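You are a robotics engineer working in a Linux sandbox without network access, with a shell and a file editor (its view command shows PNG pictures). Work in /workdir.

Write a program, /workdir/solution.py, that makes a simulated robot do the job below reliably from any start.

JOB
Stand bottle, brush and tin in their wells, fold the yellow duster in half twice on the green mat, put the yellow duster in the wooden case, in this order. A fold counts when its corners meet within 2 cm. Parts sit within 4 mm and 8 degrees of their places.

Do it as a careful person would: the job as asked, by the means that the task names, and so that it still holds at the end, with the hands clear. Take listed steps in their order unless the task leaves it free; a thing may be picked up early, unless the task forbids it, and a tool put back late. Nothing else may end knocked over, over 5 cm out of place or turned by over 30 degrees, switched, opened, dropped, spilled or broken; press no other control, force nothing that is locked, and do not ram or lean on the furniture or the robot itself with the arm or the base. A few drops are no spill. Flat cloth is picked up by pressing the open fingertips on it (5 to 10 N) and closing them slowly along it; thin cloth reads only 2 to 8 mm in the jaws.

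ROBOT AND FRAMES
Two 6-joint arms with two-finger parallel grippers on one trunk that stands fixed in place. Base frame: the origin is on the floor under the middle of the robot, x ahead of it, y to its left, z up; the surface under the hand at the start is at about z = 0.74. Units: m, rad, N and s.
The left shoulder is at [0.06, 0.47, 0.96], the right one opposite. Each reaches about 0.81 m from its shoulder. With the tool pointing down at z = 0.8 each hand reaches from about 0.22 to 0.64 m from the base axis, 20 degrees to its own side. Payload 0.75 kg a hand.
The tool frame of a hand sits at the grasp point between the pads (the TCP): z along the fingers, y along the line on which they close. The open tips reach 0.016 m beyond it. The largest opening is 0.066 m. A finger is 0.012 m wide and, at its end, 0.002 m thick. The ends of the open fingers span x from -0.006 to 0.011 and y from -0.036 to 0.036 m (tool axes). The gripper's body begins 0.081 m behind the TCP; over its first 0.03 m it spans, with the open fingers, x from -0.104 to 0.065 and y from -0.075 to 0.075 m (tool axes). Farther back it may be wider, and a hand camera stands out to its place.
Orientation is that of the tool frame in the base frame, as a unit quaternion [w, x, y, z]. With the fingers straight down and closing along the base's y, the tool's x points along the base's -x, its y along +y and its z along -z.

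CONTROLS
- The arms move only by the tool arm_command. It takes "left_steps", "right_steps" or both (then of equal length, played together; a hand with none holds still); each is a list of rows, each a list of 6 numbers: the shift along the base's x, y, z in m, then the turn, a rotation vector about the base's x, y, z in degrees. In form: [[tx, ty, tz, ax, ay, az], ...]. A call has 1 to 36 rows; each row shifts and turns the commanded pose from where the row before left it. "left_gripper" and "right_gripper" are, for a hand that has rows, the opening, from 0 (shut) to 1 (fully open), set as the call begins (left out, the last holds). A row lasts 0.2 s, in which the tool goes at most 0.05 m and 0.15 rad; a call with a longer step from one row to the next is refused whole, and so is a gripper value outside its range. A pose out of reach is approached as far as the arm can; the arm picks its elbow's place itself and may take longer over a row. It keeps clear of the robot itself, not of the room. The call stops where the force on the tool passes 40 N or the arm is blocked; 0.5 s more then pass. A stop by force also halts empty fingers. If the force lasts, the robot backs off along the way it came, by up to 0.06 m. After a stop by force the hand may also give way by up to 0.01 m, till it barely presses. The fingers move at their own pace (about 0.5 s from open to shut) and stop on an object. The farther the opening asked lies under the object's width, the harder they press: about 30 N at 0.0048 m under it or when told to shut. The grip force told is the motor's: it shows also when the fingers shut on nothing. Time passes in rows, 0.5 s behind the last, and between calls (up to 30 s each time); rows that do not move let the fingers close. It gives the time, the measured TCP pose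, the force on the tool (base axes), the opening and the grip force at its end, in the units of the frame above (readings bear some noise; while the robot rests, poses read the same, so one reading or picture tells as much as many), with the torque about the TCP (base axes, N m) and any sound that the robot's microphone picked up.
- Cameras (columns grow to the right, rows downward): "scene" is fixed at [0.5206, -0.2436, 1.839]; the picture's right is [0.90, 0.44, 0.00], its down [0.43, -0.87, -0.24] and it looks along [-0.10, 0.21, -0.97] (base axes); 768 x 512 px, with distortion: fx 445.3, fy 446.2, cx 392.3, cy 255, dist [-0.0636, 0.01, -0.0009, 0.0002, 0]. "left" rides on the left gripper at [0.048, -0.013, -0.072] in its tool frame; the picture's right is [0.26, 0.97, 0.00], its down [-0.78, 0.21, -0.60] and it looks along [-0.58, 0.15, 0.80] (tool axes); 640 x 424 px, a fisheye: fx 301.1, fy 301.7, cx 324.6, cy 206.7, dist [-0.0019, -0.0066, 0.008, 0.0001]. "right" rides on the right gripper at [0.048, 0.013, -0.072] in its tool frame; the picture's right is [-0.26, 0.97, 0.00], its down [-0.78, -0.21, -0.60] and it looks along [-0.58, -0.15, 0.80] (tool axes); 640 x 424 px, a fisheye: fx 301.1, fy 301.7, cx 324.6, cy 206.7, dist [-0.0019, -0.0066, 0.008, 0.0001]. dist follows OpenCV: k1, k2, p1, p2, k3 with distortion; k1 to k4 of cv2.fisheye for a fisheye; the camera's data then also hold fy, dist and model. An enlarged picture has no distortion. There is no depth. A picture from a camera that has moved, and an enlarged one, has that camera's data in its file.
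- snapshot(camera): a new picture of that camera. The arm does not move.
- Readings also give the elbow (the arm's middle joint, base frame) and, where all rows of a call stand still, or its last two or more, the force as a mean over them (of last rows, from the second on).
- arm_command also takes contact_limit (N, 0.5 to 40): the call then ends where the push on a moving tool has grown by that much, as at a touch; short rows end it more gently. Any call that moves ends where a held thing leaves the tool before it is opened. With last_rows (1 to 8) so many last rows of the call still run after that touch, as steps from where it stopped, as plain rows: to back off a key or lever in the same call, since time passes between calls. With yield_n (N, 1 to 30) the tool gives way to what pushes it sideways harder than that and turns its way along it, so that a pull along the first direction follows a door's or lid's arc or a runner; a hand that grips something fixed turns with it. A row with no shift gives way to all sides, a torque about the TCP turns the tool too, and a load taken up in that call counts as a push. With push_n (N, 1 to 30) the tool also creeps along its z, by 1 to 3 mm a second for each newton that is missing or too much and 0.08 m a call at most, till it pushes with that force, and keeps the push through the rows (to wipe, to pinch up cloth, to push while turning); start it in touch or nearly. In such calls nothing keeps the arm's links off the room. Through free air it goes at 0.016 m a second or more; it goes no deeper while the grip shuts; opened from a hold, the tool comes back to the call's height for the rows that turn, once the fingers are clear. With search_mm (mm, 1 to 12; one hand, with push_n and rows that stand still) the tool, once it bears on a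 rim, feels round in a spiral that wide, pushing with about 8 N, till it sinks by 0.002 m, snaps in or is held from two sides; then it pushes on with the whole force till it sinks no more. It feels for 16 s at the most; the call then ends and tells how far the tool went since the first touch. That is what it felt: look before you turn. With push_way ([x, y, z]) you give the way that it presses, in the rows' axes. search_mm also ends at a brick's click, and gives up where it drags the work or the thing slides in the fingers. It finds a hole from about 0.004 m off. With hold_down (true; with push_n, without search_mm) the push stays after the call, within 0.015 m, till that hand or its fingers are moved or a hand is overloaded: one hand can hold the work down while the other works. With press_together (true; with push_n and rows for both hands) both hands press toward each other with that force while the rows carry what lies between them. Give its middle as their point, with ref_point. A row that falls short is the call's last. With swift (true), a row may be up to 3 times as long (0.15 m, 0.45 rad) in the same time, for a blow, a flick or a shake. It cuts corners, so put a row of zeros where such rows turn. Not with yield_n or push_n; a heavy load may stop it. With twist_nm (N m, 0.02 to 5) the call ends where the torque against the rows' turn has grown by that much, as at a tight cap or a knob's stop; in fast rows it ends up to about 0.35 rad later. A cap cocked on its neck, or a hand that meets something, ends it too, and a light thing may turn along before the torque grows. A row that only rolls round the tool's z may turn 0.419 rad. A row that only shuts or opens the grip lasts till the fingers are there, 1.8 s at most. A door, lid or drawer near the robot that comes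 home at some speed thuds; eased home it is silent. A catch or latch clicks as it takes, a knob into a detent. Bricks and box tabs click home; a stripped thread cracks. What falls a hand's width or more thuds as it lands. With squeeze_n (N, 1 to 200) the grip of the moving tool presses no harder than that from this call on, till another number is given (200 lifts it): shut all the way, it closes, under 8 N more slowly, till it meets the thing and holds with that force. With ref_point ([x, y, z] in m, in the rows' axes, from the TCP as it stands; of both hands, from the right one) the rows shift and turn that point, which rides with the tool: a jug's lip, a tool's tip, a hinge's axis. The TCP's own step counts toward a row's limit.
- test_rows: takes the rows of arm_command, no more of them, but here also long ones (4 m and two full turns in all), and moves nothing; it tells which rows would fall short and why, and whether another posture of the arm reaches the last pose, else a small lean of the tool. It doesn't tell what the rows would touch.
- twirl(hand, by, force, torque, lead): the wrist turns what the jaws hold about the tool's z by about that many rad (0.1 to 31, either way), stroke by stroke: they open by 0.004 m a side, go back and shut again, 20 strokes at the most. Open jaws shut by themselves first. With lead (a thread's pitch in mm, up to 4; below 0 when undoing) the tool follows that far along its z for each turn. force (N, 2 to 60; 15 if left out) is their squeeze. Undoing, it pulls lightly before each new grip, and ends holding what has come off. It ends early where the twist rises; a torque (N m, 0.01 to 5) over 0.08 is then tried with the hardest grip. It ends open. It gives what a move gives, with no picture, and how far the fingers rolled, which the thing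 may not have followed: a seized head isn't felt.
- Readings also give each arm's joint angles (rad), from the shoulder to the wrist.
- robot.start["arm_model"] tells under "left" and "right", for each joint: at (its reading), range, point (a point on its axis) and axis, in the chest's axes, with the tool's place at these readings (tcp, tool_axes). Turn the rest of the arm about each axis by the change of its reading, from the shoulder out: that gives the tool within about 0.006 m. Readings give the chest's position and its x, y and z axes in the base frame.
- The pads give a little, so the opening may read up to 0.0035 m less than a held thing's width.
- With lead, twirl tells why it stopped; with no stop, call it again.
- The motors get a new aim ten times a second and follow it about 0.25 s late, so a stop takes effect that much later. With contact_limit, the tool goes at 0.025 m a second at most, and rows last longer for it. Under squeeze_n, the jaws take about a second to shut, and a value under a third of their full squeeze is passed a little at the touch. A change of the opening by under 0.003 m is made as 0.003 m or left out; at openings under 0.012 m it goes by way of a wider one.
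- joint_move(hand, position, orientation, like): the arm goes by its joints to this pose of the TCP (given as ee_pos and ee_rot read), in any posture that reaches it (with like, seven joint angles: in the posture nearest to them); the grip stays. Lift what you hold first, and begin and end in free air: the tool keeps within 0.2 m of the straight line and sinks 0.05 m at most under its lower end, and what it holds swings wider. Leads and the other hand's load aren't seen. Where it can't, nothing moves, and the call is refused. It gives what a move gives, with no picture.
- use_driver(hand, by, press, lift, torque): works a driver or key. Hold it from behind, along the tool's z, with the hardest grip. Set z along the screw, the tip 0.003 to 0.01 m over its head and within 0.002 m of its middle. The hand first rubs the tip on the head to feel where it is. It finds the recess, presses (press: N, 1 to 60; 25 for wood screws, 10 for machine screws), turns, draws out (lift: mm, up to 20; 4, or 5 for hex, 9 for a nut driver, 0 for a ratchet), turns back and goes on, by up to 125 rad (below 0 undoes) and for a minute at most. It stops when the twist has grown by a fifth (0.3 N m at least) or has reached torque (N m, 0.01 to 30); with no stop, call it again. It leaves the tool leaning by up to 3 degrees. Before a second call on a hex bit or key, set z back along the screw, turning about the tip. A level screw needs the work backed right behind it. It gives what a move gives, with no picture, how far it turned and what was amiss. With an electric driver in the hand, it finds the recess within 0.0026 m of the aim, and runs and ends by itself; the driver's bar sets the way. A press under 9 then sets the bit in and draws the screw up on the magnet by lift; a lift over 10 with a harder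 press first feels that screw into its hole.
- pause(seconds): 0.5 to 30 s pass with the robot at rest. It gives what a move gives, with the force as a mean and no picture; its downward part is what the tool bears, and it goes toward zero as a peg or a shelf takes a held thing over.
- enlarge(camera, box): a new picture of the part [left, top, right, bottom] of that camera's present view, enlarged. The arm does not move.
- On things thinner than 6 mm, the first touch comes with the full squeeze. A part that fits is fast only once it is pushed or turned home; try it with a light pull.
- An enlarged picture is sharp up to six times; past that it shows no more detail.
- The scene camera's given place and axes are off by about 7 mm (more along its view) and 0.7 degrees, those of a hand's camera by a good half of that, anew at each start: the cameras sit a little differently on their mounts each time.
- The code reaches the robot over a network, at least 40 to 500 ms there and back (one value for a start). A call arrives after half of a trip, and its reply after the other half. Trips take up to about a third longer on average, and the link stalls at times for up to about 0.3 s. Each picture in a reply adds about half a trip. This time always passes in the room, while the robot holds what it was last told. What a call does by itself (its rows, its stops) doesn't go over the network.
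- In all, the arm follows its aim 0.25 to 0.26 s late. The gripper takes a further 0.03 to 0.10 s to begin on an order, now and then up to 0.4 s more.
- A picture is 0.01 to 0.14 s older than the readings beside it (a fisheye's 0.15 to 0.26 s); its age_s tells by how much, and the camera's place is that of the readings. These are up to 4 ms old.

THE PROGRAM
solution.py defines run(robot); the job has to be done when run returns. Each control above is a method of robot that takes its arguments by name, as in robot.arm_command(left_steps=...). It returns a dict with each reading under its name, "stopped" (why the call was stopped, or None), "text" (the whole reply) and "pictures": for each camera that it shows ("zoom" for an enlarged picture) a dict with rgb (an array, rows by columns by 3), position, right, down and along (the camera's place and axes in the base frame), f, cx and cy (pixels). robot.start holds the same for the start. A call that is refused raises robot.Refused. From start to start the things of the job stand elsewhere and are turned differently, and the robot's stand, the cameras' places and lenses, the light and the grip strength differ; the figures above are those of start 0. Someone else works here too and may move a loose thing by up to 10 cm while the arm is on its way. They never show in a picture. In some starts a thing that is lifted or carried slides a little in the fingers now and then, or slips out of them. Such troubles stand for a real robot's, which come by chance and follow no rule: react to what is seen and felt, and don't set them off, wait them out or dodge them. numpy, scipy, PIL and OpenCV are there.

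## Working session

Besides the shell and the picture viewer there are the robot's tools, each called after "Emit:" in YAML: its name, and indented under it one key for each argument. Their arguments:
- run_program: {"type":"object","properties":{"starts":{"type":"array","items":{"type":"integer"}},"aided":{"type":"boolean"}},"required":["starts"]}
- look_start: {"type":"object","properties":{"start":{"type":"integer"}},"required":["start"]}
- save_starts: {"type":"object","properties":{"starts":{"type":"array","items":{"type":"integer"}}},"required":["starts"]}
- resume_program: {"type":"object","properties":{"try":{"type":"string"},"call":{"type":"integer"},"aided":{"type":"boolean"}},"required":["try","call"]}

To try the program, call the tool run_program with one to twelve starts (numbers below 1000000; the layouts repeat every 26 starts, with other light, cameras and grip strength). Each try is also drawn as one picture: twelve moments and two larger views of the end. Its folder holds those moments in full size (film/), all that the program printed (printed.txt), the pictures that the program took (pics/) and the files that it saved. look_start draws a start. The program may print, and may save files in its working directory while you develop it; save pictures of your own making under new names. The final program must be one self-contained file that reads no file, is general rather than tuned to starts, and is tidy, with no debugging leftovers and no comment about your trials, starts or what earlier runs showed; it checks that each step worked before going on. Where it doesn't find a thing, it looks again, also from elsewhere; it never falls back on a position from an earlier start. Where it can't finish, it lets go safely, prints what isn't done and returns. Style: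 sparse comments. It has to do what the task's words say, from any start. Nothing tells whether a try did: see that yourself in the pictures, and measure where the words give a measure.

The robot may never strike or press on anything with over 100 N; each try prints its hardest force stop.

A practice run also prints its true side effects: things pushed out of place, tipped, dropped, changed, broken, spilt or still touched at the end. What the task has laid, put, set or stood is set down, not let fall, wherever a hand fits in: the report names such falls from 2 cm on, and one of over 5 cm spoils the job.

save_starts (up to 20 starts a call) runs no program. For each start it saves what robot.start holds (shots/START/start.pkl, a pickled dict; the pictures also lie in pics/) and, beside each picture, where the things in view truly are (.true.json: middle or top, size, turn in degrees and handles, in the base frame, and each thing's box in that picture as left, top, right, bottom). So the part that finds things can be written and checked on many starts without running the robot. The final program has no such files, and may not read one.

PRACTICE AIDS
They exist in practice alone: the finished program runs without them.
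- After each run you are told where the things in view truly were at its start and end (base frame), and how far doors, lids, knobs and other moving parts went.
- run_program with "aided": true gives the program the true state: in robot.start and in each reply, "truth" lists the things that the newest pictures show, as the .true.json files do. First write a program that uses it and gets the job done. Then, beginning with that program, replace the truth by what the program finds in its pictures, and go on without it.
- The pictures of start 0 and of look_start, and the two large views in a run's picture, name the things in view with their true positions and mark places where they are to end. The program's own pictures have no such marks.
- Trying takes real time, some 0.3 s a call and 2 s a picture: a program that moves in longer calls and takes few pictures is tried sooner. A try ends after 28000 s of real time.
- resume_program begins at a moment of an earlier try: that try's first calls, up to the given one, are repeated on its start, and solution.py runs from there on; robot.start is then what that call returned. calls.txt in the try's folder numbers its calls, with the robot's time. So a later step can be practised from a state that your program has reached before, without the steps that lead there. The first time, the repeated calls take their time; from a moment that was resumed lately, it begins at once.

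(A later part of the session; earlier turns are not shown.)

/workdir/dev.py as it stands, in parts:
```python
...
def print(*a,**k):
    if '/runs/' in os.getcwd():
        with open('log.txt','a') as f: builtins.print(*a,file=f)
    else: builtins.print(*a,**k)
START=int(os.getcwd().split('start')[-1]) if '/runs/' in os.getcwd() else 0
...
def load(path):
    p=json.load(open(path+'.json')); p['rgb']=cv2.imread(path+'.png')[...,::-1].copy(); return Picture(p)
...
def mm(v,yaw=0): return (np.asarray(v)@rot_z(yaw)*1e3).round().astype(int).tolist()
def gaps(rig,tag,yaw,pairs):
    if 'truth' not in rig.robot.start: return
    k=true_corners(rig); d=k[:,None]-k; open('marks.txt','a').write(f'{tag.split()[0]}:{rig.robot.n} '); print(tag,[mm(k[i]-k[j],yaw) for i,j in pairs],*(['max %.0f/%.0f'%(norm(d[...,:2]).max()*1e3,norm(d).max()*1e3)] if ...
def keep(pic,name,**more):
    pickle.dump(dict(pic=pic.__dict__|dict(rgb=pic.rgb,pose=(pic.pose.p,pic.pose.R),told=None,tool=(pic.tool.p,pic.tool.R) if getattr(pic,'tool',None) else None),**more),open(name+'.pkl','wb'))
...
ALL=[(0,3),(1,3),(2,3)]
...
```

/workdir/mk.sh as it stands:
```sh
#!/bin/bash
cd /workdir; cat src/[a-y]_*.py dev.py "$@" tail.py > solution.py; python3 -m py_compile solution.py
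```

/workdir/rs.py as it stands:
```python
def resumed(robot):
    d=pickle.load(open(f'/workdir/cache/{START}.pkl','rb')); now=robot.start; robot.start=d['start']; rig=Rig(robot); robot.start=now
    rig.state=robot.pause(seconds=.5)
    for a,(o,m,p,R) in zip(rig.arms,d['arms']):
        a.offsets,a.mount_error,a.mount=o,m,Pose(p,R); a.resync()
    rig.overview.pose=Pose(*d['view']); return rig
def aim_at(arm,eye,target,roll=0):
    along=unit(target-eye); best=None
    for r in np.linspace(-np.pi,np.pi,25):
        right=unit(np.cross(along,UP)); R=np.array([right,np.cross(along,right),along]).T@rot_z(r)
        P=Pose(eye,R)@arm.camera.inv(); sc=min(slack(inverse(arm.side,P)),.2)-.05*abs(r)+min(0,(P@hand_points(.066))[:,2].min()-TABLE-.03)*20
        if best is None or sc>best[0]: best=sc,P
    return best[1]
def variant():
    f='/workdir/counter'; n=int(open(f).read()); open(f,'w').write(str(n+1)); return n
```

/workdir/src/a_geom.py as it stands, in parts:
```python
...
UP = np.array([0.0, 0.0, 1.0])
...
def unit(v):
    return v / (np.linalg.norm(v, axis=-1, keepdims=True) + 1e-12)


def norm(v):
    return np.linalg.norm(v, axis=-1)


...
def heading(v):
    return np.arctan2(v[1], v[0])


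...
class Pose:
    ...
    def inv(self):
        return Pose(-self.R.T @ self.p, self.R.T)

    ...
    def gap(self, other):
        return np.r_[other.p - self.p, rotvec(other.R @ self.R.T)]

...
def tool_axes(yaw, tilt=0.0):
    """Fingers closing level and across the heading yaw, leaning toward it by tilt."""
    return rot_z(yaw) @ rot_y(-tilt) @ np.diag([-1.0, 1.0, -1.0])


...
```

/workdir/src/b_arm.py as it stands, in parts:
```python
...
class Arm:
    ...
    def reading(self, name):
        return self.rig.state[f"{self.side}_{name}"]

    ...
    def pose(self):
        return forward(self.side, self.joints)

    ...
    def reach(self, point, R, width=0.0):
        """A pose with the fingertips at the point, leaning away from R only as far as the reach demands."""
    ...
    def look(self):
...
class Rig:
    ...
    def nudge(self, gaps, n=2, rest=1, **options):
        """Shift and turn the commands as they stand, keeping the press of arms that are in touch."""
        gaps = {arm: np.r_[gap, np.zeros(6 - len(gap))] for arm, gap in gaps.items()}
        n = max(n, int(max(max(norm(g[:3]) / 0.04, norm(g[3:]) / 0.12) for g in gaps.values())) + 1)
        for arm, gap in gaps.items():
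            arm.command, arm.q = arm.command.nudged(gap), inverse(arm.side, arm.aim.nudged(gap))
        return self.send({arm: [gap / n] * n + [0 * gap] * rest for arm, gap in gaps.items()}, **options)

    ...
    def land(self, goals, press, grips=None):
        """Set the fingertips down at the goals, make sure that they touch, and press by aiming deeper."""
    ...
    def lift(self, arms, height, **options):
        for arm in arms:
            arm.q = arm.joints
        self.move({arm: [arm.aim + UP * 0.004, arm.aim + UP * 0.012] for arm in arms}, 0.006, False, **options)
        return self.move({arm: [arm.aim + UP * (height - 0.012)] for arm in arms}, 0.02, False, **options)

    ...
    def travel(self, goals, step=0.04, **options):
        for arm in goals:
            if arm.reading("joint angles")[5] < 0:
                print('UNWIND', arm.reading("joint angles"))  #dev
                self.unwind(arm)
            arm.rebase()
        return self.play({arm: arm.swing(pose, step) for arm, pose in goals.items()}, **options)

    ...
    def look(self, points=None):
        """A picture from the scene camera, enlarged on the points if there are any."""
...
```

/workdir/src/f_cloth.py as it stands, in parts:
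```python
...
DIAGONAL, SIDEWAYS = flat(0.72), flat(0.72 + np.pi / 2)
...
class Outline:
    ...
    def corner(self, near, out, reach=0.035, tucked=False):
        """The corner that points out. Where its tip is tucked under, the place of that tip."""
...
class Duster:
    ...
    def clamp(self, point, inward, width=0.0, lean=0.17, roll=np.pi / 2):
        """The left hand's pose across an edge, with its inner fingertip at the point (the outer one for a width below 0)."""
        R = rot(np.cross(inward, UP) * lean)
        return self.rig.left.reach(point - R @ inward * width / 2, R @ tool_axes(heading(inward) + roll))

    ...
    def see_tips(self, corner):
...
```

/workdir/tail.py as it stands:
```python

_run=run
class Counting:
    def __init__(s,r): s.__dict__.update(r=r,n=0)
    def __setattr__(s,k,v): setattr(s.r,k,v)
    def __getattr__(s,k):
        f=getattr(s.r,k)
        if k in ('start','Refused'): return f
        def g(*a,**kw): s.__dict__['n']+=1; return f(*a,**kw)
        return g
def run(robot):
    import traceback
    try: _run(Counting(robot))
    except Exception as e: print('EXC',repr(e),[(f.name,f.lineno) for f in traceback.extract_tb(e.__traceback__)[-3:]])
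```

```bash
cd /workdir && cat src/b_arm.py
```

```text
# ---------------------------------------------------------------- arms

JOINT_PLAY = np.array([0.5, 0.5, 1.0, 2.0, 2.0, 3.0]) / 1e3
FULL_OPEN = 0.066


def friction_leads(q):
    """How far the command has to lead joints that turn back, and joints that turn ahead."""
    wrist = UPPER_ARM * np.sin(q[1] + ELBOW_KINK) + FOREARM * np.sin(q[1] + q[2])
    hand = HAND * (np.sin(q[1] + q[2]) * np.cos(q[4]) + np.cos(q[1] + q[2]) * np.sin(q[4]) * np.cos(q[3]))
    return np.array([[-2.0, -3 - 74 * wrist - 23 * hand, -14.0, -3.0, -3.5, -3.5],
                     [1.5, 9 - 26 * wrist - 25 * hand, -1.0, 3.0, 3.5, 3.0]]) / 1e3


def slack(q):
    """How far a posture is from the stretched arm, the straight wrist and the joints' ends (rad)."""
    return min(q[2] - 0.45, 2.95 - q[2], q[4] - 0.28, 2.15 - q[4], 2.9 - abs(q[3]), 3.0 - abs(q[5]), 1.25 - q[1])


def tip_offset(R, width=0.0):
    """From the TCP to the middle of the fingertips, at the height of their lowest corner."""
    tips = np.array([[x, y * width / 2, 0.016] for x in (-0.0015, 0.0085) for y in (-1, 1)]) @ R.T
    return at_height(tips.mean(0), tips[:, 2].min())


def on_tips(point, R, width=0.0):
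    return Pose(point - tip_offset(R, width), R)


def resting_pose(arm):
    return Pose([0.24, arm.sign * 0.66, 1.0], tool_axes(arm.sign * 0.3))


class Arm:
    """One arm. Poses and joint angles are the true ones: the readings corrected by the surveyed offsets."""

    def __init__(self, rig, side):
        self.rig, self.side = rig, side
        self.sign = 1 if side == "left" else -1
        self.offsets, self.mount_error = np.zeros(6), np.zeros(6)
        self.mount = self.read.inv() @ Picture(rig.state["pictures"][side]).told
        self.way, self.learned = np.zeros(6), np.zeros((2, 6))
        self.command, self.q, self.rests = self.read, self.joints, 0

    def reading(self, name):
        return self.rig.state[f"{self.side}_{name}"]

    @property
    def read(self):
        w, x, y, z = self.reading("ee_rot")
        return Pose(self.reading("ee_pos"), Rotation.from_quat([x, y, z, w]).as_matrix())

    @property
    def joints(self):
        return inverse(self.side, self.read) + self.offsets

    @property
    def pose(self):
        return forward(self.side, self.joints)

    @property
    def aim(self):
        return forward(self.side, self.q)

    @property
    def width(self):
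        return self.reading("grip_width")

    @property
    def tip(self):
        pose = self.pose
        return pose.p + tip_offset(pose.R, self.width)

    @property
    def camera(self):
        return self.mount.nudged(self.mount_error)

    def rebase(self, learn=True):
        """Take up the path from where the arm has got to; a free arm also shows its friction."""
        self.q = self.joints
        back, ahead = friction_leads(self.q)
        if learn and np.abs(self.way[1:3]).min() == 1:
            self.rests += 1
            due = forward(self.side, self.q - self.offsets + back + (ahead - back) * (self.way + 1) / 2)
            if norm(self.command.p - due.p) > 0.025:
                print('OFFSET', mm(self.command.p - due.p))  #dev
                self.rests = 1
            self.command = self.command.toward(due, 1 / self.rests)
        lead = inverse(self.side, self.command) + self.offsets - self.q
        back, ahead = np.array([back, ahead]) + self.learned
        way = 2 * (lead - back) / np.maximum(ahead - back, 1e-3) - 1
        if learn:
            way = np.where(np.abs(self.way) == 1, self.way * 2, way)
            self.learned += [(way < -1) * (lead - back), (way > 1) * (lead - ahead)]
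            wider, most = self.learned[1] - self.learned[0], 0.4 * np.diff(friction_leads(self.q), axis=0)[0]
            excess = wider - np.clip(wider, -most, most)
            self.learned += [excess * (way >= 0), -excess * (way < 0)]
        self.way = np.clip(way, -1, 1)

    def resync(self):
        self.command, self.rests = self.read, 1
        self.learned[:] = 0
        self.rebase(learn=False)

    def commands(self, path):
        out = []
        for q in path:
            self.way = np.clip(self.way + (q - self.q) / JOINT_PLAY, -1, 1)
            self.q = q
            back, ahead = friction_leads(q) + self.learned
            out.append(forward(self.side, q - self.offsets + back + (ahead - back) * (self.way + 1) / 2))
        return out

    def reach(self, point, R, width=0.0):
        """A pose with the fingertips at the point, leaning away from R only as far as the reach demands."""
        axis = np.cross(UP, flat(heading(SHOULDER[self.side] - point)))
        best, most = None, -np.inf
        for lean in sorted(np.arange(-0.4, 0.85, 0.025), key=abs):
            pose = on_tips(point, rot(axis * lean) @ R, width)
            room = slack(inverse(self.side, pose))
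            if room > 0.12:
                return pose
            if room > most:
                best, most = pose, room
        return best

    def swing(self, pose, step=0.04):
        """Joint path straight through joint space."""
        goal = inverse(self.side, pose)
        fine = [forward(self.side, q) for q in np.linspace(self.q, goal, 9)]
        gaps = np.array([a.gap(b) for a, b in zip(fine, fine[1:])])
        n = int(8 * max(norm(gaps[:, :3]).max() / step, norm(gaps[:, 3:]).max() / min(0.13, 4 * step))) + 1
        return list(np.linspace(self.q, goal, n + 1)[1:])

    def follow(self, poses, step=0.04, **options):
        return self.rig.move({self: poses}, step, **options)

    def grip(self, width, rows=1, **options):
        return self.rig.play({self: [self.q] * rows}, grips={self: width}, **options)

    def look(self):
        pic = Picture(self.rig.robot.snapshot(camera=self.side)["pictures"][self.side])
        pic.q = inverse(self.side, pic.told @ self.mount.inv())
        pic.tool = forward(self.side, pic.q + self.offsets)
        pic.pose = pic.tool @ self.camera
        pic.hidden = finger_mask(pic, self.width)
        return pic


class Rig:
    def __init__(self, robot):
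        self.robot, self.state = robot, robot.start
        self.left, self.right = self.arms = Arm(self, "left"), Arm(self, "right")
        self.overview = Picture(robot.start["pictures"]["scene"])

    def send(self, rows, grips=None, **options):
        """Run rows of [shift, turn]; returns why they were stopped, or None."""
        options.update({arm.side + "_gripper": float(np.clip(w / FULL_OPEN, 0, 1)) for arm, w in (grips or {}).items()})
        steps = {arm.side + "_steps": [[round(float(v), 7) for v in np.r_[g[:3], np.degrees(g[3:])]] for g in gaps]
                 for arm, gaps in rows.items()}
        for i in range(0, len(next(iter(rows.values()))), 36):
            self.state = self.robot.arm_command(**{name: r[i:i + 36] for name, r in steps.items()}, **options)
            if self.state["stopped"]:
                print('STOP', self.state["stopped"][11:90])  #dev
                for arm in rows:
                    arm.resync()
                return self.state["stopped"]
        return None

    def play(self, paths, rest=0, holding=False, **options):
        """Run joint paths side by side. Unless something is held, go on where a thing leaves the fingers."""
        n = max(len(path) for path in paths.values()) + rest
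        paths = {arm: path + path[-1:] * (n - len(path)) for arm, path in paths.items()}
        for _ in range(3):
            rows = {arm: [] for arm in paths}
            for poses in zip(*[arm.commands(path) for arm, path in paths.items()]):
                gaps = [arm.command.gap(pose) for arm, pose in zip(paths, poses)]
                parts = int(max(max(norm(g[:3]) / 0.049, norm(g[3:]) / 0.147) for g in gaps)) + 1
                for arm, pose, gap in zip(paths, poses, gaps):
                    rows[arm] += [gap / parts] * parts
                    arm.command = pose
            stop = self.send(rows, **options)
            if not stop or holding or "left the tool" not in stop:
                break
            done = sum(norm(np.array(path) - arm.q) for arm, path in paths.items()).argmin()
            paths = {arm: path[done:] for arm, path in paths.items()}
        return stop

    def move(self, routes, step=0.03, free=True, **options):
        """Straight lines through the poses, the arms keeping in step."""
        if free:
            for arm in routes:
                arm.rebase()
        paths, last = {arm: [] for arm in routes}, [arm.aim for arm in routes]
        for poses in zip(*routes.values()):
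            gaps = [a.gap(b) for a, b in zip(last, poses)]
            n = int(max(max(norm(g[:3]) / step, norm(g[3:]) / 0.1) for g in gaps)) + 1
            for arm, start, gap in zip(routes, last, gaps):
                paths[arm] += [inverse(arm.side, start.nudged(gap * (i + 1) / n)) for i in range(n)]
            last = poses
        return self.play(paths, **options)

    def nudge(self, gaps, n=2, rest=1, **options):
        """Shift and turn the commands as they stand, keeping the press of arms that are in touch."""
        gaps = {arm: np.r_[gap, np.zeros(6 - len(gap))] for arm, gap in gaps.items()}
        n = max(n, int(max(max(norm(g[:3]) / 0.04, norm(g[3:]) / 0.12) for g in gaps.values())) + 1)
        for arm, gap in gaps.items():
            arm.command, arm.q = arm.command.nudged(gap), inverse(arm.side, arm.aim.nudged(gap))
        return self.send({arm: [gap / n] * n + [0 * gap] * rest for arm, gap in gaps.items()}, **options)

    def settle(self, goals, within=0.002, tries=2, **options):
        for _ in range(tries):
            if max(norm(arm.pose.p - pose.p) for arm, pose in goals.items()) > within:
                self.move({arm: [pose] for arm, pose in goals.items()}, 0.008, **options)

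    def land(self, goals, press, grips=None):
        """Set the fingertips down at the goals, make sure that they touch, and press by aiming deeper."""
        self.move({arm: [pose + UP * 0.035, pose + UP * 0.014] for arm, pose in goals.items()}, grips=grips)
        self.move({arm: [pose + UP * 0.012, pose + UP * 0.004] for arm, pose in goals.items()}, 0.004)
        for arm in goals:
            arm.rebase()
        self.nudge({arm: arm.pose.gap(pose) for arm, pose in goals.items()}, 3, 1)
        sinking = list(goals)
        for _ in range(4):
            heights = {arm: arm.tip[2] for arm in sinking}
            self.nudge({arm: -UP * press[arm] for arm in sinking}, 2, 1)
            print('land', ['%.1f>%.1f F%.0f' % ((z - TABLE) * 1e3, (a.tip[2] - TABLE) * 1e3, a.reading('force')[2]) for a, z in heights.items()])  #dev
            sinking = [arm for arm, z in heights.items() if z - arm.tip[2] > 0.25 * press[arm]]
            if not sinking:
                break

    def lift(self, arms, height, **options):
        for arm in arms:
            arm.q = arm.joints
        self.move({arm: [arm.aim + UP * 0.004, arm.aim + UP * 0.012] for arm in arms}, 0.006, False, **options)
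        return self.move({arm: [arm.aim + UP * (height - 0.012)] for arm in arms}, 0.02, False, **options)

    def unwind(self, arm):
        """Bring a wrist that has flipped over back to the posture that all paths are planned for."""
        pose = resting_pose(arm)
        q = inverse(arm.side, pose)
        x, y, z, w = Rotation.from_matrix(pose.R).as_quat().tolist()
        self.state = self.robot.joint_move(hand=arm.side, position=pose.p.tolist(), orientation=[w, x, y, z],
                                           like=np.insert(q, 2, 0).tolist())
        arm.resync()

    def travel(self, goals, step=0.04, **options):
        for arm in goals:
            if arm.reading("joint angles")[5] < 0:
                print('UNWIND', arm.reading("joint angles"))  #dev
                self.unwind(arm)
            arm.rebase()
        return self.play({arm: arm.swing(pose, step) for arm, pose in goals.items()}, **options)

    def let_go(self):
        """Lower whatever is held, open the hands and raise them."""
        for arm in self.arms:
            arm.resync()
            if 0.0003 < arm.width < 0.045 and arm.reading("grip_force") > 5:
                arm.follow([arm.aim - UP * max(0, arm.tip[2] - TABLE - 0.012)], 0.01, free=False, contact_limit=8)
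            arm.grip(min(arm.width + 0.02, FULL_OPEN), 4)
            if arm.tip[2] < TABLE + 0.13:
                self.lift([arm], TABLE + 0.15 - arm.tip[2])

    def park(self, *arms, **options):
        return self.travel({arm: resting_pose(arm) for arm in arms or self.arms}, **options)

    def look(self, points=None):
        """A picture from the scene camera, enlarged on the points if there are any."""
        if points is None:
            pic = Picture(self.robot.snapshot(camera="scene")["pictures"]["scene"])
        else:
            pic = Picture(self.robot.enlarge(camera="scene", box=self.overview.box(points, 3))["pictures"]["zoom"])
        pic.pose = self.overview.pose
        return pic

    def lookouts(self, arm, near=None):
        """Pictures of the table: from above, then with a hand's camera from several places. With near, from there first."""
        places = [np.array([x, y * arm.sign, TABLE]) for y in (0.25, 0.45, 0.05) for x in (0.32, 0.52)]
        for place in [near] * (near is not None) + [None] + places:
            if place is None:
                self.park()
                yield self.look()
            else:
                axes = tool_axes(heading(place - SHOULDER[arm.side]))
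                self.travel({arm: arm.reach(at_height(place, TABLE + 0.2), axes)}, grips={arm: FULL_OPEN}, rest=1)
                yield arm.look()
```

```bash
cd /workdir && ls runs/135_start14 | tr '\n' ' '; for s in 2 7 14 24 28 36; do echo $s $(cat runs/135_start$s/marks.txt); done; grep -n "FLOOR\b" src/a_geom.py src/c_fit.py | head -3; cat sp.py
cat > y1.py <<'EOF'
def last_corner():
    import glob
    fs=sorted(glob.glob(f'/workdir/runs/135_start{START}/al*.pkl')); return Pose(*pickle.load(open(fs[-1],'rb'))['corner'])
def slide2(d, corner, pose, by, press, opening, back=0.0, tag=''):
    rig, arm = d.rig, d.rig.left
    rig.travel({arm: pose + UP * 0.05}, grips={arm: opening})
    rig.land({arm: pose}, {arm: press})
    keep(arm.look(),'landed'+tag); gaps(rig,'AL',corner.yaw,ALL); print('D',mm(corner.inv()@rig.true[3]))
    goal = pose.p + by
    for _ in range(3):
        left = (goal - arm.pose.p) * [1, 1, 0]
        if norm(left) > 0.002:
            rig.nudge({arm: left}, int(norm(left) / 0.004) + 1)
    keep(arm.look(),'slid'+tag); gaps(rig,'AL',corner.yaw,ALL); print('D',mm(corner.inv()@rig.true[3]))
    rig.lift([arm], 0.045, grips={arm: opening + back})
    keep(arm.look(),'lifted'+tag)
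def run(robot):
    rig=resumed(robot); d=Duster(rig); corner=last_corner(); rig.where=corner.p
    tips=d.see_tips(corner); tip=tips[2]
    out, along = np.eye(3)[1], np.eye(3)[0]
    point, inward = corner @ (tip + out * 0.009 - along * 0.032 - UP * 0.004), -corner.R @ out
    slide2(d,corner,d.clamp(point, inward, -0.058, 0.27), inward*0.024, 0.002, 0.058, 0.008)
    d.see_tips(corner)
EOF
cat rs.py y1.py > _y.py; ./mk.sh _y.py
```

```text
al1.pkl al2.pkl al3.pkl al4.pkl al5.pkl al6.pkl al7.pkl before20.pkl belowl.pkl belowr.pkl calls.txt film film.png log.txt marks.txt mat.pkl pics printed.txt solution.py tgt.pkl up20.pkl 2 e1:44 AL:89 AL:101 AL:114 AL:127 MAT:142 shut:156 AL:165 AL:178 AL:190
7 e1:46 AL:90 AL:102 AL:115 AL:128 MAT:141 shut:155 AL:164 AL:176 AL:188
14 e1:47 AL:93 AL:106 AL:119 AL:132 MAT:145 shut:160 AL:168 AL:180 AL:192
24 e1:59 AL:105 MAT:108 shut:122 AL:130 AL:142 AL:154
28 e1:45 AL:90 AL:104 AL:117 AL:130 MAT:133 shut:148 AL:157
36 e1:45 AL:89 AL:102 AL:116 AL:130 MAT:144 shut:158 AL:166 AL:178 AL:190
src/c_fit.py:134:CASE_HALF, CASE_HIGH, WALL, FLOOR = np.array([0.13, 0.105]), 0.028, 0.006, 0.005
src/c_fit.py:201:    points = points - UP * (INSERT_TOP - FLOOR)
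src/c_fit.py:215:        low = top - UP * (INSERT_TOP - FLOOR)
import sys,glob; exec(open('base.py').read())
run,cols,w=sys.argv[1],int(sys.argv[2]),int(sys.argv[3]); ims=[]
for a in sys.argv[4:]:
    s,n=a.split(':'); f=sorted(glob.glob(f'runs/{run}_start{s}/{n}.pkl'))
    if not f: continue
    p,d=fetch(f[-1]); im=((p.rgb/255.)**.8*255).astype(np.uint8); cv2.putText(im,s+os.path.basename(f[-1])[:-4],(5,20),0,.7,(255,255,255),2); ims.append(im)
sheet(ims,cols,w)
```

Emit:
resume_program:
  try: "135_start14"
  call: 168
  aided: true

```text
start 14: the program ran to its end; ended at 337 s after 21 calls; force stops 2, the hardest at 40 N; side effects: none; picture: runs/136_start14/film.png
truly, at the start (base frame, m): fluid bottle middle [0.555, 0.272, 0.782], turned -86.0 degrees; record brush middle [0.319, 0.129, 0.759], turned -114.0 degrees; putty tin middle [0.406, 0.213, 0.757], turned -65.0 degrees; yellow duster middle [0.464, -0.269, 0.74], its own corners [[0.341, -0.111, 0.741], [0.325, -0.4, 0.741], [0.578, -0.42, 0.741], [0.594, -0.132, 0.743]], 100% lying open; green mat top [0.435, -0.08, 0.74], turned 90.0 degrees; wooden case top [0.496, 0.06, 0.745], turned -90.0 degrees; wooden case middle [0.525, 0.06, 0.755], turned -90.0 degrees
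truly, at the end (base frame, m): fluid bottle middle [0.517, 0.637, 0.782], turned 90.0 degrees; record brush middle [0.293, 0.147, 0.759], turned -87.0 degrees; putty tin middle [0.348, 0.651, 0.757], turned 153.0 degrees; yellow duster middle [0.365, 0.527, 0.75], its own corners [[0.419, 0.455, 0.751], [0.428, 0.465, 0.752], [0.432, 0.47, 0.754], [0.418, 0.457, 0.746]], 26% lying open; green mat top [0.435, -0.08, 0.74], turned 90.0 degrees; wooden case top [0.375, 0.52, 0.745], turned -92.0 degrees; wooden case middle [0.404, 0.519, 0.755], turned -92.0 degrees; switch spacer middle [0.475, -0.718, 0.807], turned -90.0 degrees; green wafer middle [0.475, -0.75, 0.795], turned -90.0 degrees; switch spacer middle [0.475, -0.718, 0.783], turned -90.0 degrees; switch spacer middle [0.475, -0.782, 0.807], turned -90.0 degrees; selector base middle [0.475, -0.75, 0.8], turned -90.0 degrees; scrap tray middle [0.49, -0.55, 0.752], turned -90.0 degrees; new wafer middle [0.45, -0.945, 0.765], turned -90.0 degrees
```

```bash
cd /workdir && cat runs/136_start14/log.txt; python3 sp.py 136 3 640 14:al1 14:landed 14:slid 14:lifted 14:al2
```

```text
AL [[1, 1, 5], [-8, 12, 6], [-13, 15, 7]] max 20/21
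tips [-16, 10] [0, -5] [-16, 10]
land ['7.5>7.2 F16']
AL [[2, 1, 5], [-8, 12, 6], [-12, 15, 7]] max 20/20
D [-4, -3, -3]
AL [[2, 1, 5], [-9, 8, 3], [-13, 7, 4]] max 16/16
D [-4, -3, -3]
AL [[2, 1, 5], [-8, 10, 6], [-13, 14, 8]] max 20/21
tips [-17, 8] [-1, -6] [-17, 8]
```

View /workdir/v/a.png

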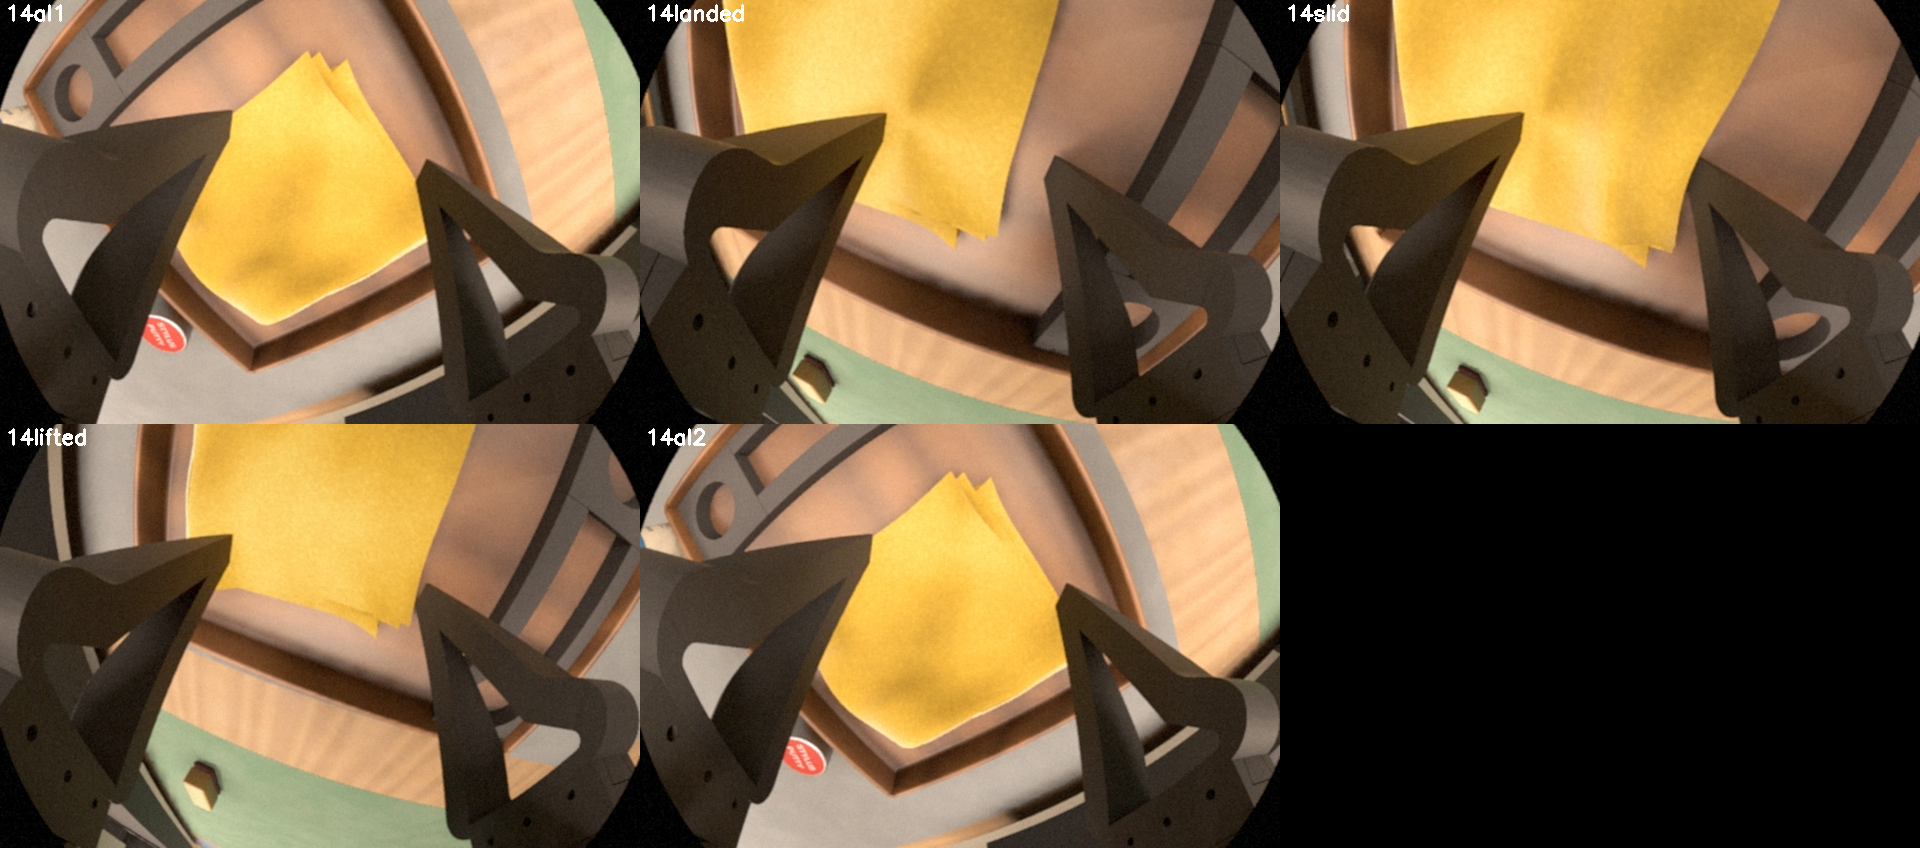

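```bash
cd /workdir && cat > y1.py <<'EOF'
def last_corner():
    import glob
    fs=sorted(glob.glob(f'/workdir/runs/135_start{START}/al*.pkl')); return Pose(*pickle.load(open(fs[-1],'rb'))['corner'])
def slide2(d, corner, pose, by, press, opening, back=0.0, tag=''):
    rig, arm = d.rig, d.rig.left
    rig.travel({arm: pose + UP * 0.05}, grips={arm: opening})
    rig.land({arm: pose}, {arm: press})
    keep(arm.look(),'landed'+tag)
    goal = pose.p + by
    for _ in range(3):
        left = (goal - arm.pose.p) * [1, 1, 0]
        if norm(left) > 0.002:
            rig.nudge({arm: left}, int(norm(left) / 0.004) + 1)
    keep(arm.look(),'slid'+tag); print('held',end=' '); gaps(rig,'H',corner.yaw,ALL); print('D',mm(corner.inv()@rig.true[3]))
    rig.lift([arm], 0.045, grips={arm: opening + back})
def run(robot):
    rig=resumed(robot); d=Duster(rig); corner=last_corner(); rig.where=corner.p
    for i in range(3):
        tips=d.see_tips(corner)
        if tips is None: continue
        tip=tips[2]; gap=tips[1]-tips[2]
        if i==2 or -gap@SIDEWAYS<.008: break
        pose=rig.left.reach(corner@(tip+[-.035,-.011,-.003]),tool_axes(corner.yaw+np.pi))
        by=np.array([1,-.35,0])*min(.022,-gap@SIDEWAYS)
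        print('PUSH',mm(by))
        slide2(d,corner,pose,corner.R@by,.0012,0,tag=str(i))
EOF
cat rs.py y1.py > _y.py; ./mk.sh _y.py
```

```text
(no output)
```

Emit:
resume_program:
  try: "135_start14"
  call: 168
  aided: true

```text
start 14: the program ran to its end; ended at 328 s after 20 calls; force stops 0; side effects: none; picture: runs/137_start14/film.png
truly, at the start (base frame, m): fluid bottle middle [0.555, 0.272, 0.782], turned -86.0 degrees; record brush middle [0.319, 0.129, 0.759], turned -114.0 degrees; putty tin middle [0.406, 0.213, 0.757], turned -65.0 degrees; yellow duster middle [0.464, -0.269, 0.74], its own corners [[0.341, -0.111, 0.741], [0.325, -0.4, 0.741], [0.578, -0.42, 0.741], [0.594, -0.132, 0.743]], 100% lying open; green mat top [0.435, -0.08, 0.74], turned 90.0 degrees; wooden case top [0.496, 0.06, 0.745], turned -90.0 degrees; wooden case middle [0.525, 0.06, 0.755], turned -90.0 degrees
truly, at the end (base frame, m): fluid bottle middle [0.517, 0.637, 0.782], turned 90.0 degrees; record brush middle [0.293, 0.147, 0.759], turned -87.0 degrees; putty tin middle [0.348, 0.651, 0.757], turned 153.0 degrees; yellow duster middle [0.363, 0.518, 0.75], its own corners [[0.411, 0.443, 0.751], [0.422, 0.452, 0.752], [0.422, 0.445, 0.753], [0.418, 0.454, 0.746]], 25% lying open; green mat top [0.435, -0.08, 0.74], turned 90.0 degrees; wooden case top [0.376, 0.52, 0.745], turned -92.0 degrees; wooden case middle [0.404, 0.519, 0.755], turned -92.0 degrees; switch spacer middle [0.475, -0.718, 0.807], turned -90.0 degrees; green wafer middle [0.475, -0.75, 0.795], turned -90.0 degrees; switch spacer middle [0.475, -0.718, 0.783], turned -90.0 degrees; switch spacer middle [0.475, -0.782, 0.807], turned -90.0 degrees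; selector base middle [0.475, -0.75, 0.8], turned -90.0 degrees; scrap tray middle [0.49, -0.55, 0.752], turned -90.0 degrees; new wafer middle [0.45, -0.945, 0.765], turned -90.0 degrees
```

```bash
cd /workdir; cat runs/137_start14/log.txt; python3 sp.py 137 4 480 14:al1 14:landed0 14:slid0 14:al2 14:landed1 14:slid1 14:al3
```

```text
AL [[1, 1, 5], [-8, 12, 6], [-13, 15, 7]] max 20/21
tips [-16, 10] [0, -5] [-16, 10]
PUSH [21, -8, 0]
land ['8.4>8.5 F21']
held
H [[12, -7, 5], [2, 4, 2], [9, 5, 7]] max 15/15
D [-1, -3, -4]
AL [[11, -7, 5], [2, 4, 6], [9, 4, 7]] max 14/14
tips [9, -1] [10, -2] [9, -1]
```

```bash
cd /workdir && sed -i 's/by=np.array(\[1,-.35,0\])\*min(.022,-gap@SIDEWAYS)/by=np.array([1,-.35,0])*min(.02,-.65*gap@SIDEWAYS)/; s/-gap@SIDEWAYS<.008/-gap@SIDEWAYS<.01/' y1.py && cat rs.py y1.py > _y.py; ./mk.sh _y.py
```

```text
(no output)
```

Emit:
resume_program:
  try: "135_start7"
  call: 164
  aided: true

```text
start 7: the program ran to its end; ended at 311 s after 36 calls; force stops 3, the hardest at 47 N; side effects: none; picture: runs/138_start7/film.png
truly, at the start (base frame, m): fluid bottle middle [0.598, 0.258, 0.782], turned -57.0 degrees; record brush middle [0.428, 0.308, 0.759], turned -35.0 degrees; putty tin middle [0.57, 0.319, 0.757], turned -83.0 degrees; yellow duster middle [0.516, -0.206, 0.74], its own corners [[0.422, -0.03, 0.741], [0.356, -0.311, 0.741], [0.602, -0.375, 0.741], [0.668, -0.093, 0.743]], 100% lying open; green mat top [0.435, -0.03, 0.74], turned 90.0 degrees; wooden case top [0.496, 0.11, 0.745], turned -90.0 degrees; wooden case middle [0.525, 0.11, 0.755], turned -90.0 degrees
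truly, at the end (base frame, m): fluid bottle middle [0.583, 0.488, 0.782], turned 90.0 degrees; record brush middle [0.319, 0.646, 0.759], turned -2.0 degrees; putty tin middle [0.522, 0.645, 0.757], turned 134.0 degrees; yellow duster middle [0.346, 0.516, 0.749], its own corners [[0.389, 0.428, 0.748], [0.381, 0.425, 0.754], [0.385, 0.444, 0.754], [0.395, 0.449, 0.746]], 28% lying open; green mat top [0.435, -0.03, 0.74], turned 90.0 degrees; wooden case top [0.364, 0.524, 0.745], turned -92.0 degrees; wooden case middle [0.393, 0.523, 0.755], turned -92.0 degrees; switch spacer middle [0.475, -0.668, 0.807], turned -90.0 degrees; switch spacer middle [0.475, -0.732, 0.807], turned -90.0 degrees; green wafer middle [0.475, -0.7, 0.795], turned -90.0 degrees; switch spacer middle [0.475, -0.668, 0.783], turned -90.0 degrees; selector base middle [0.475, -0.7, 0.8], turned -90.0 degrees; scrap tray middle [0.49, -0.5, 0.752], turned -90.0 degrees; new wafer middle [0.45, -0.895, 0.765], turned -90.0 degrees
```

Emit:
resume_program:
  try: "135_start36"
  call: 166
  aided: true

```text
start 36: the program ran to its end; ended at 339 s after 22 calls; force stops 1, the hardest at 40 N; side effects: none; picture: runs/139_start36/film.png
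truly, at the start (base frame, m): fluid bottle middle [0.644, 0.43, 0.782], turned 54.0 degrees; record brush middle [0.479, 0.422, 0.759], turned 15.0 degrees; putty tin middle [0.575, 0.385, 0.757], turned -39.0 degrees; yellow duster middle [0.55, -0.104, 0.74], its own corners [[0.44, 0.063, 0.741], [0.401, -0.224, 0.741], [0.651, -0.264, 0.741], [0.691, 0.022, 0.743]], 100% lying open; green mat top [0.435, 0.07, 0.74], turned 90.0 degrees; wooden case top [0.496, 0.21, 0.745], turned -90.0 degrees; wooden case middle [0.525, 0.21, 0.755], turned -90.0 degrees
truly, at the end (base frame, m): fluid bottle middle [0.644, 0.43, 0.782], turned 54.0 degrees; record brush middle [0.403, 0.649, 0.759], turned -21.0 degrees; putty tin middle [0.535, 0.635, 0.757], turned 160.0 degrees; yellow duster middle [0.362, 0.527, 0.749], its own corners [[0.419, 0.445, 0.75], [0.406, 0.458, 0.752], [0.409, 0.46, 0.752], [0.407, 0.446, 0.746]], 27% lying open; green mat top [0.435, 0.07, 0.74], turned 90.0 degrees; wooden case top [0.374, 0.514, 0.745], turned -92.0 degrees; wooden case middle [0.403, 0.513, 0.755], turned -92.0 degrees; new wafer middle [0.45, -0.795, 0.765], turned -90.0 degrees; selector base middle [0.475, -0.6, 0.8], turned -90.0 degrees; scale plate middle [0.545, -0.795, 0.764], turned -90.0 degrees; parking board middle [0.55, -0.795, 0.751], turned -90.0 degrees
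```

Emit:
resume_program:
  try: "135_start28"
  call: 157
  aided: true

```text
start 28: the program ran to its end; ended at 262 s after 4 calls; force stops 2, the hardest at 40 N; side effects: none; picture: runs/140_start28/film.png
truly, at the start (base frame, m): fluid bottle middle [0.62, 0.411, 0.782], turned -1.0 degrees; record brush middle [0.516, 0.405, 0.759], turned -2.0 degrees; putty tin middle [0.314, 0.382, 0.757], turned -145.0 degrees; yellow duster middle [0.555, -0.097, 0.74], its own corners [[0.384, 0.004, 0.741], [0.474, -0.27, 0.741], [0.717, -0.196, 0.741], [0.627, 0.078, 0.743]], 100% lying open; green mat top [0.435, 0.07, 0.74], turned 90.0 degrees; wooden case top [0.496, 0.21, 0.745], turned -90.0 degrees; wooden case middle [0.525, 0.21, 0.755], turned -90.0 degrees
truly, at the end (base frame, m): fluid bottle middle [0.618, 0.447, 0.782], turned -48.0 degrees; record brush middle [0.418, 0.642, 0.759], turned 0.0 degrees; putty tin middle [0.247, 0.418, 0.757], turned -34.0 degrees; yellow duster middle [0.358, 0.526, 0.75], its own corners [[0.417, 0.45, 0.746], [0.414, 0.453, 0.759], [0.419, 0.473, 0.758], [0.407, 0.453, 0.746]], 26% lying open; green mat top [0.435, 0.07, 0.74], turned 90.0 degrees; wooden case top [0.367, 0.521, 0.745], turned -90.0 degrees; wooden case middle [0.396, 0.522, 0.755], turned -90.0 degrees; switch spacer middle [0.475, -0.632, 0.807], turned -90.0 degrees; green wafer middle [0.475, -0.6, 0.795], turned -90.0 degrees; switch spacer middle [0.475, -0.568, 0.807], turned -90.0 degrees; switch spacer middle [0.475, -0.632, 0.783], turned -90.0 degrees; switch spacer middle [0.475, -0.568, 0.783], turned -90.0 degrees; selector base middle [0.475, -0.6, 0.8], turned -90.0 degrees; new wafer middle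 [0.45, -0.795, 0.765], turned -90.0 degrees; scale plate middle [0.545, -0.795, 0.764], turned -90.0 degrees; parking board middle [0.55, -0.795, 0.751], turned -90.0 degrees
```

```bash
cd /workdir; for r in 138 139 140; do cat runs/${r}_*/log.txt | grep -v held; echo; done
```

```text
AL [[-3, 11, 4], [-5, 11, 10], [-30, 18, 9]] max 36/37
tips [-27, 3] [4, -16] [-26, 3]
PUSH [20, -7, 0]
land ['7.4>7.3 F11']
H [[13, 0, 4], [14, 1, 7], [-9, 11, 10]] max 25/25
D [3, -18, -4]
AL [[14, -2, 3], [14, -1, 10], [-9, 10, 9]] max 26/27
tips [-4, -6] [22, -16] [-4, -6]
PUSH [16, -6, 0]
land ['6.5>5.1 F3']
land ['5.1>4.8 F9']
STOP row 5 (left hand): the force on the tool passed its limit at 47 N (the readings
H [[21, -5, 3], [24, -13, 10], [6, -10, 8]] max 28/30
D [4, -19, -4]
AL [[21, -5, 2], [24, -13, 8], [5, -10, 8]] max 28/29
tips [10, -27] [38, -37] [6, -16]

AL [[-7, 15, 8], [-21, 3, 8], [-23, 6, 7]] max 24/25
tips [-26, -14] [0, -17] [-8, -3]
PUSH [10, -3, 0]
land ['6.9>6.5 F9']
land ['6.5>6.1 F13']
land ['6.1>6.0 F16']
H [[1, 10, 1], [-12, 0, 2], [-13, 1, 2]] max 17/17
D [8, -13, -4]
AL [[1, 12, 4], [-12, -1, 6], [-14, 2, 6]] max 18/18
tips [-14, -16] [3, -6] [2, -5]

AL [[3, 10, 0], [0, 7, 13], [-20, 12, 12]] max 23/26
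tips [-16, 1] [8, -2] [7, -2]
```

```bash
cd /workdir && for r in 135 134; do for f in runs/${r}_*/log.txt; do echo -n "$(echo $f | sed 's/.*start//;s/.log.txt//') "; sed -n '/shut3/,$p' $f | grep -E "^(AL|tips)" | head -2 | tr '\n' ' ' | sed 's/, /,/g'; echo; done; done; echo MAT;  for f in runs/135_*/log.txt; do echo -n "$(echo $f | sed 's/.*start//;s/.log.txt//') "; grep -E "^(AL|tips)" $f | head -2 | tr '\n' ' ' | sed 's/, /,/g'; echo; done
```

```text
0 AL [[-1,0,5],[-2,-8,7],[-5,-12,7]] max 13/15 tips [-14,-16] [-7,-2] [-8,-2] 
13 AL [[-3,-3,1],[-5,-1,3],[-7,9,3]] max 13/13 tips [-1,-10] [8,-19] [1,-10] 
14 AL [[1,1,5],[-8,12,6],[-13,15,7]] max 20/21 tips [-16,10] [0,-5] [-16,10] 
18 AL [[-2,5,4],[-4,4,7],[-8,6,8]] max 10/13 tips [-10,2] [-1,-4] [-9,2] 
2 AL [[-1,6,2],[-1,1,8],[-11,10,7]] max 15/16 tips [-15,-8] [0,-18] [-12,-8] 
24 AL [[1,1,4],[0,3,6],[-11,9,6]] max 14/15 tips [-14,0] [1,-8] [-12,0] 
28 AL [[3,10,0],[0,7,13],[-20,12,12]] max 23/26 tips [-16,0] [7,-2] [7,-2] 
36 AL [[-7,15,8],[-21,3,8],[-23,6,7]] max 24/25 tips [-25,-14] [0,-16] [-8,-3] 
39 AL [[-8,5,1],[-8,-6,3],[-7,2,7]] max 11/11 tips [-9,-16] [0,-20] [-8,-16] 
48 AL [[-1,7,1],[-1,4,7],[-9,5,8]] max 10/13 tips [-11,-19] [1,-22] [0,-18] 
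5 AL [[-1,1,7],[-1,0,7],[-6,4,7]] max 7/10 tips [-9,-20] [-1,-24] [-7,-21] 
7 AL [[-3,11,4],[-5,11,10],[-30,18,9]] max 36/37 tips [-26,3] [4,-16] [-26,3] 
0 AL [[14,-3,9],[13,-8,11],[-5,-11,7]] max 21/21 tips [-21,-22] [34,-28] [30,-21] 
14 AL [[12,-14,10],[11,-22,10],[-9,1,6]] max 30/30 tips [-8,6] [16,-8] [1,5] 
18 AL [[12,-14,10],[3,-2,7],[-7,6,6]] max 28/28 tips [2,-5] [22,-26] [3,-5] 
24 AL [[0,-1,5],[-3,-10,10],[-27,9,6]] max 31/31 tips [-18,7] [10,-4] [-18,7] 
25 AL [[9,-3,5],[4,-1,7],[-6,4,5]] max 17/17 tips [0,-8] [18,-16] [2,-8] 
34 AL [[1,5,6],[2,-5,5],[-14,2,8]] max 17/18 tips [-11,-16] [7,-12] [6,-11] 
36 AL [[-3,6,0],[23,8,4],[5,16,4]] max 26/26 tips [4,-4] [22,-12] [4,-4] 
39 AL [[-1,8,1],[-2,0,11],[-12,1,12]] max 13/17 tips [-12,-10] [0,-2] [0,-2] 
48 AL [[3,7,2],[0,2,13],[-11,2,11]] max 15/17 tips [-5,-21] [10,-14] [10,-13] 
5 AL [[-5,1,7],[-2,-5,6],[-2,-2,7]] max 7/9 tips [8,-26] [9,-23] [8,-22] 
6 AL [[1,-7,2],[-64,-72,10],[-28,-1,2]] max 96/97 tips [-22,16] [8,8] [4,16] 
8 AL [[8,6,1],[-15,-1,10],[-25,-2,9]] max 34/35 tips [-21,-20] [13,-10] [12,-10] 
MAT
0 AL [[1,-3,4],[8,-11,4],[8,-14,4]] max 16/16 tips [12,-16] [12,-16] [3,-4] 
13 AL [[0,-1,0],[5,3,2],[0,13,5]] max 14/15 tips [2,8] [6,0] [0,9] 
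14 AL [[9,-7,3],[3,5,6],[5,5,7]] max 13/13 tips [-20,0] [10,-8] [7,4] 
18 AL [[-4,-2,5],[10,-8,4],[5,-11,4]] max 16/16 tips [5,-12] [11,-11] [-1,-2] 
2 AL [[-7,7,2],[8,0,7],[6,-3,7]] max 16/17 tips [10,-2] [10,-2] [-6,4] 
24 AL [[-1,-2,4],[3,-2,6],[4,-7,5]] max 8/9 tips [4,-8] [5,-7] [1,-4] 
28 AL [[-1,10,0],[10,-1,16],[5,-14,7]] max 25/26 tips [4,-18] [12,-10] [0,7] 
36 AL [[-6,8,9],[3,-15,6],[0,-14,5]] max 25/26 tips [2,-16] [5,-18] [-6,6] 
39 AL [[-7,3,0],[4,-11,6],[5,-13,6]] max 19/20 tips [6,-12] [7,-14] [-5,0] 
48 AL [[-1,5,1],[11,-1,8],[4,-6,8]] max 13/15 tips [2,-8] [12,-2] [-2,3] 
5 AL [[3,-4,5],[8,-11,5],[3,-7,6]] max 14/14 tips [4,-10] [8,-13] [0,-2] 
7 AL [[-2,3,4],[5,-11,14],[4,-22,5]] max 26/26 tips [6,-22] [7,-16] [0,1] 
```

```bash
cd /workdir && cat > y1.py <<'EOF'
def last_corner():
    import glob
    fs=sorted(glob.glob(f'/workdir/runs/135_start{START}/al*.pkl')); return Pose(*pickle.load(open(fs[-1],'rb'))['corner'])
def draw(self, corner, top, lower, axis, by):
    rig, arm = self.rig, self.rig.left
    out, along = np.eye(3)[axis], np.eye(3)[1 - axis]
    pin = np.minimum(top, lower) * along - along * 0.016 + out * (0.35 * top + 0.65 * lower)
    way = corner.R @ unit(out - 0.3 * along)
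    rig.travel({arm: self.clamp(corner @ pin + UP * 0.045, -way, -0.056, 0.04)}, grips={arm: 0.056})
    rig.land({arm: self.clamp(corner @ pin - UP * 0.003, -way, -0.056, 0.04)}, {arm: 0.002})
    keep(arm.look(),'landed'+str(self.n))
    pin = arm.tip + way * arm.width / 2
    for opening in np.linspace(0.056, 0.056 - by, int(by / 0.005) + 2)[1:]:
        ahead = (pin - arm.tip) @ way - opening / 2
        rig.nudge({arm: way * np.clip(ahead, 0, 0.006)}, 1, 1, grips={arm: opening})
    print('pin', mm(arm.tip + way * arm.width / 2 - pin, heading(way)), arm.width, arm.reading('force'))
    keep(arm.look(),'slid'+str(self.n))
    rig.lift([arm], 0.045)
def run(robot):
    rig=resumed(robot); d=Duster(rig); corner=last_corner(); rig.where=corner.p
    for i in range(3):
        tips=d.see_tips(corner)
        if tips is None: continue
        gap=tips[1]-tips[0]
        if i==2 or gap[0]<.011: break
        print('DRAW',mm(gap))
        draw(d,corner,tips[0],tips[1],0,min(.024,gap[0]))
EOF
cat rs.py y1.py > _y.py; ./mk.sh _y.py
```

```text
(no output)
```

Emit:
resume_program:
  try: "135_start28"
  call: 157
  aided: true

```text
start 28: the program ran to its end; ended at 280 s after 21 calls; force stops 0; side effects: none; picture: runs/141_start28/film.png
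truly, at the start (base frame, m): fluid bottle middle [0.62, 0.411, 0.782], turned -1.0 degrees; record brush middle [0.516, 0.405, 0.759], turned -2.0 degrees; putty tin middle [0.314, 0.382, 0.757], turned -145.0 degrees; yellow duster middle [0.555, -0.097, 0.74], its own corners [[0.384, 0.004, 0.741], [0.474, -0.27, 0.741], [0.717, -0.196, 0.741], [0.627, 0.078, 0.743]], 100% lying open; green mat top [0.435, 0.07, 0.74], turned 90.0 degrees; wooden case top [0.496, 0.21, 0.745], turned -90.0 degrees; wooden case middle [0.525, 0.21, 0.755], turned -90.0 degrees
truly, at the end (base frame, m): fluid bottle middle [0.618, 0.447, 0.782], turned -48.0 degrees; record brush middle [0.418, 0.642, 0.759], turned 0.0 degrees; putty tin middle [0.247, 0.418, 0.757], turned -34.0 degrees; yellow duster middle [0.36, 0.52, 0.75], its own corners [[0.42, 0.449, 0.746], [0.42, 0.451, 0.757], [0.417, 0.454, 0.756], [0.409, 0.45, 0.746]], 26% lying open; green mat top [0.435, 0.07, 0.74], turned 90.0 degrees; wooden case top [0.367, 0.521, 0.745], turned -90.0 degrees; wooden case middle [0.396, 0.521, 0.755], turned -90.0 degrees; switch spacer middle [0.475, -0.632, 0.807], turned -90.0 degrees; green wafer middle [0.475, -0.6, 0.795], turned -90.0 degrees; switch spacer middle [0.475, -0.568, 0.807], turned -90.0 degrees; switch spacer middle [0.475, -0.632, 0.783], turned -90.0 degrees; switch spacer middle [0.475, -0.568, 0.783], turned -90.0 degrees; selector base middle [0.475, -0.6, 0.8], turned -90.0 degrees; new wafer middle [0.45, -0.795, 0.765], turned -90.0 degrees; scale plate middle [0.545, -0.795, 0.764], turned -90.0 degrees; parking board middle [0.55, -0.795, 0.751], turned -90.0 degrees
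```

```bash
cd /workdir; cat runs/141_*/log.txt;  python3 sp.py 141 4 480 28:al1 28:landed1 28:slid1 28:al2 28:landed2 28:slid2 28:al3
```

```text
AL [[3, 10, 0], [0, 7, 13], [-20, 12, 12]] max 23/26
tips [-16, 1] [8, -2] [7, -2]
DRAW [23, -4, 0]
land ['6.5>6.2 F12']
pin [1, 6, 0] 0.0317 [6.3, 4.2, 16.4]
AL [[1, 11, 0], [-1, 11, 11], [-4, 8, 10]] max 11/16
tips [2, -4] [8, 0] [8, 1]
```

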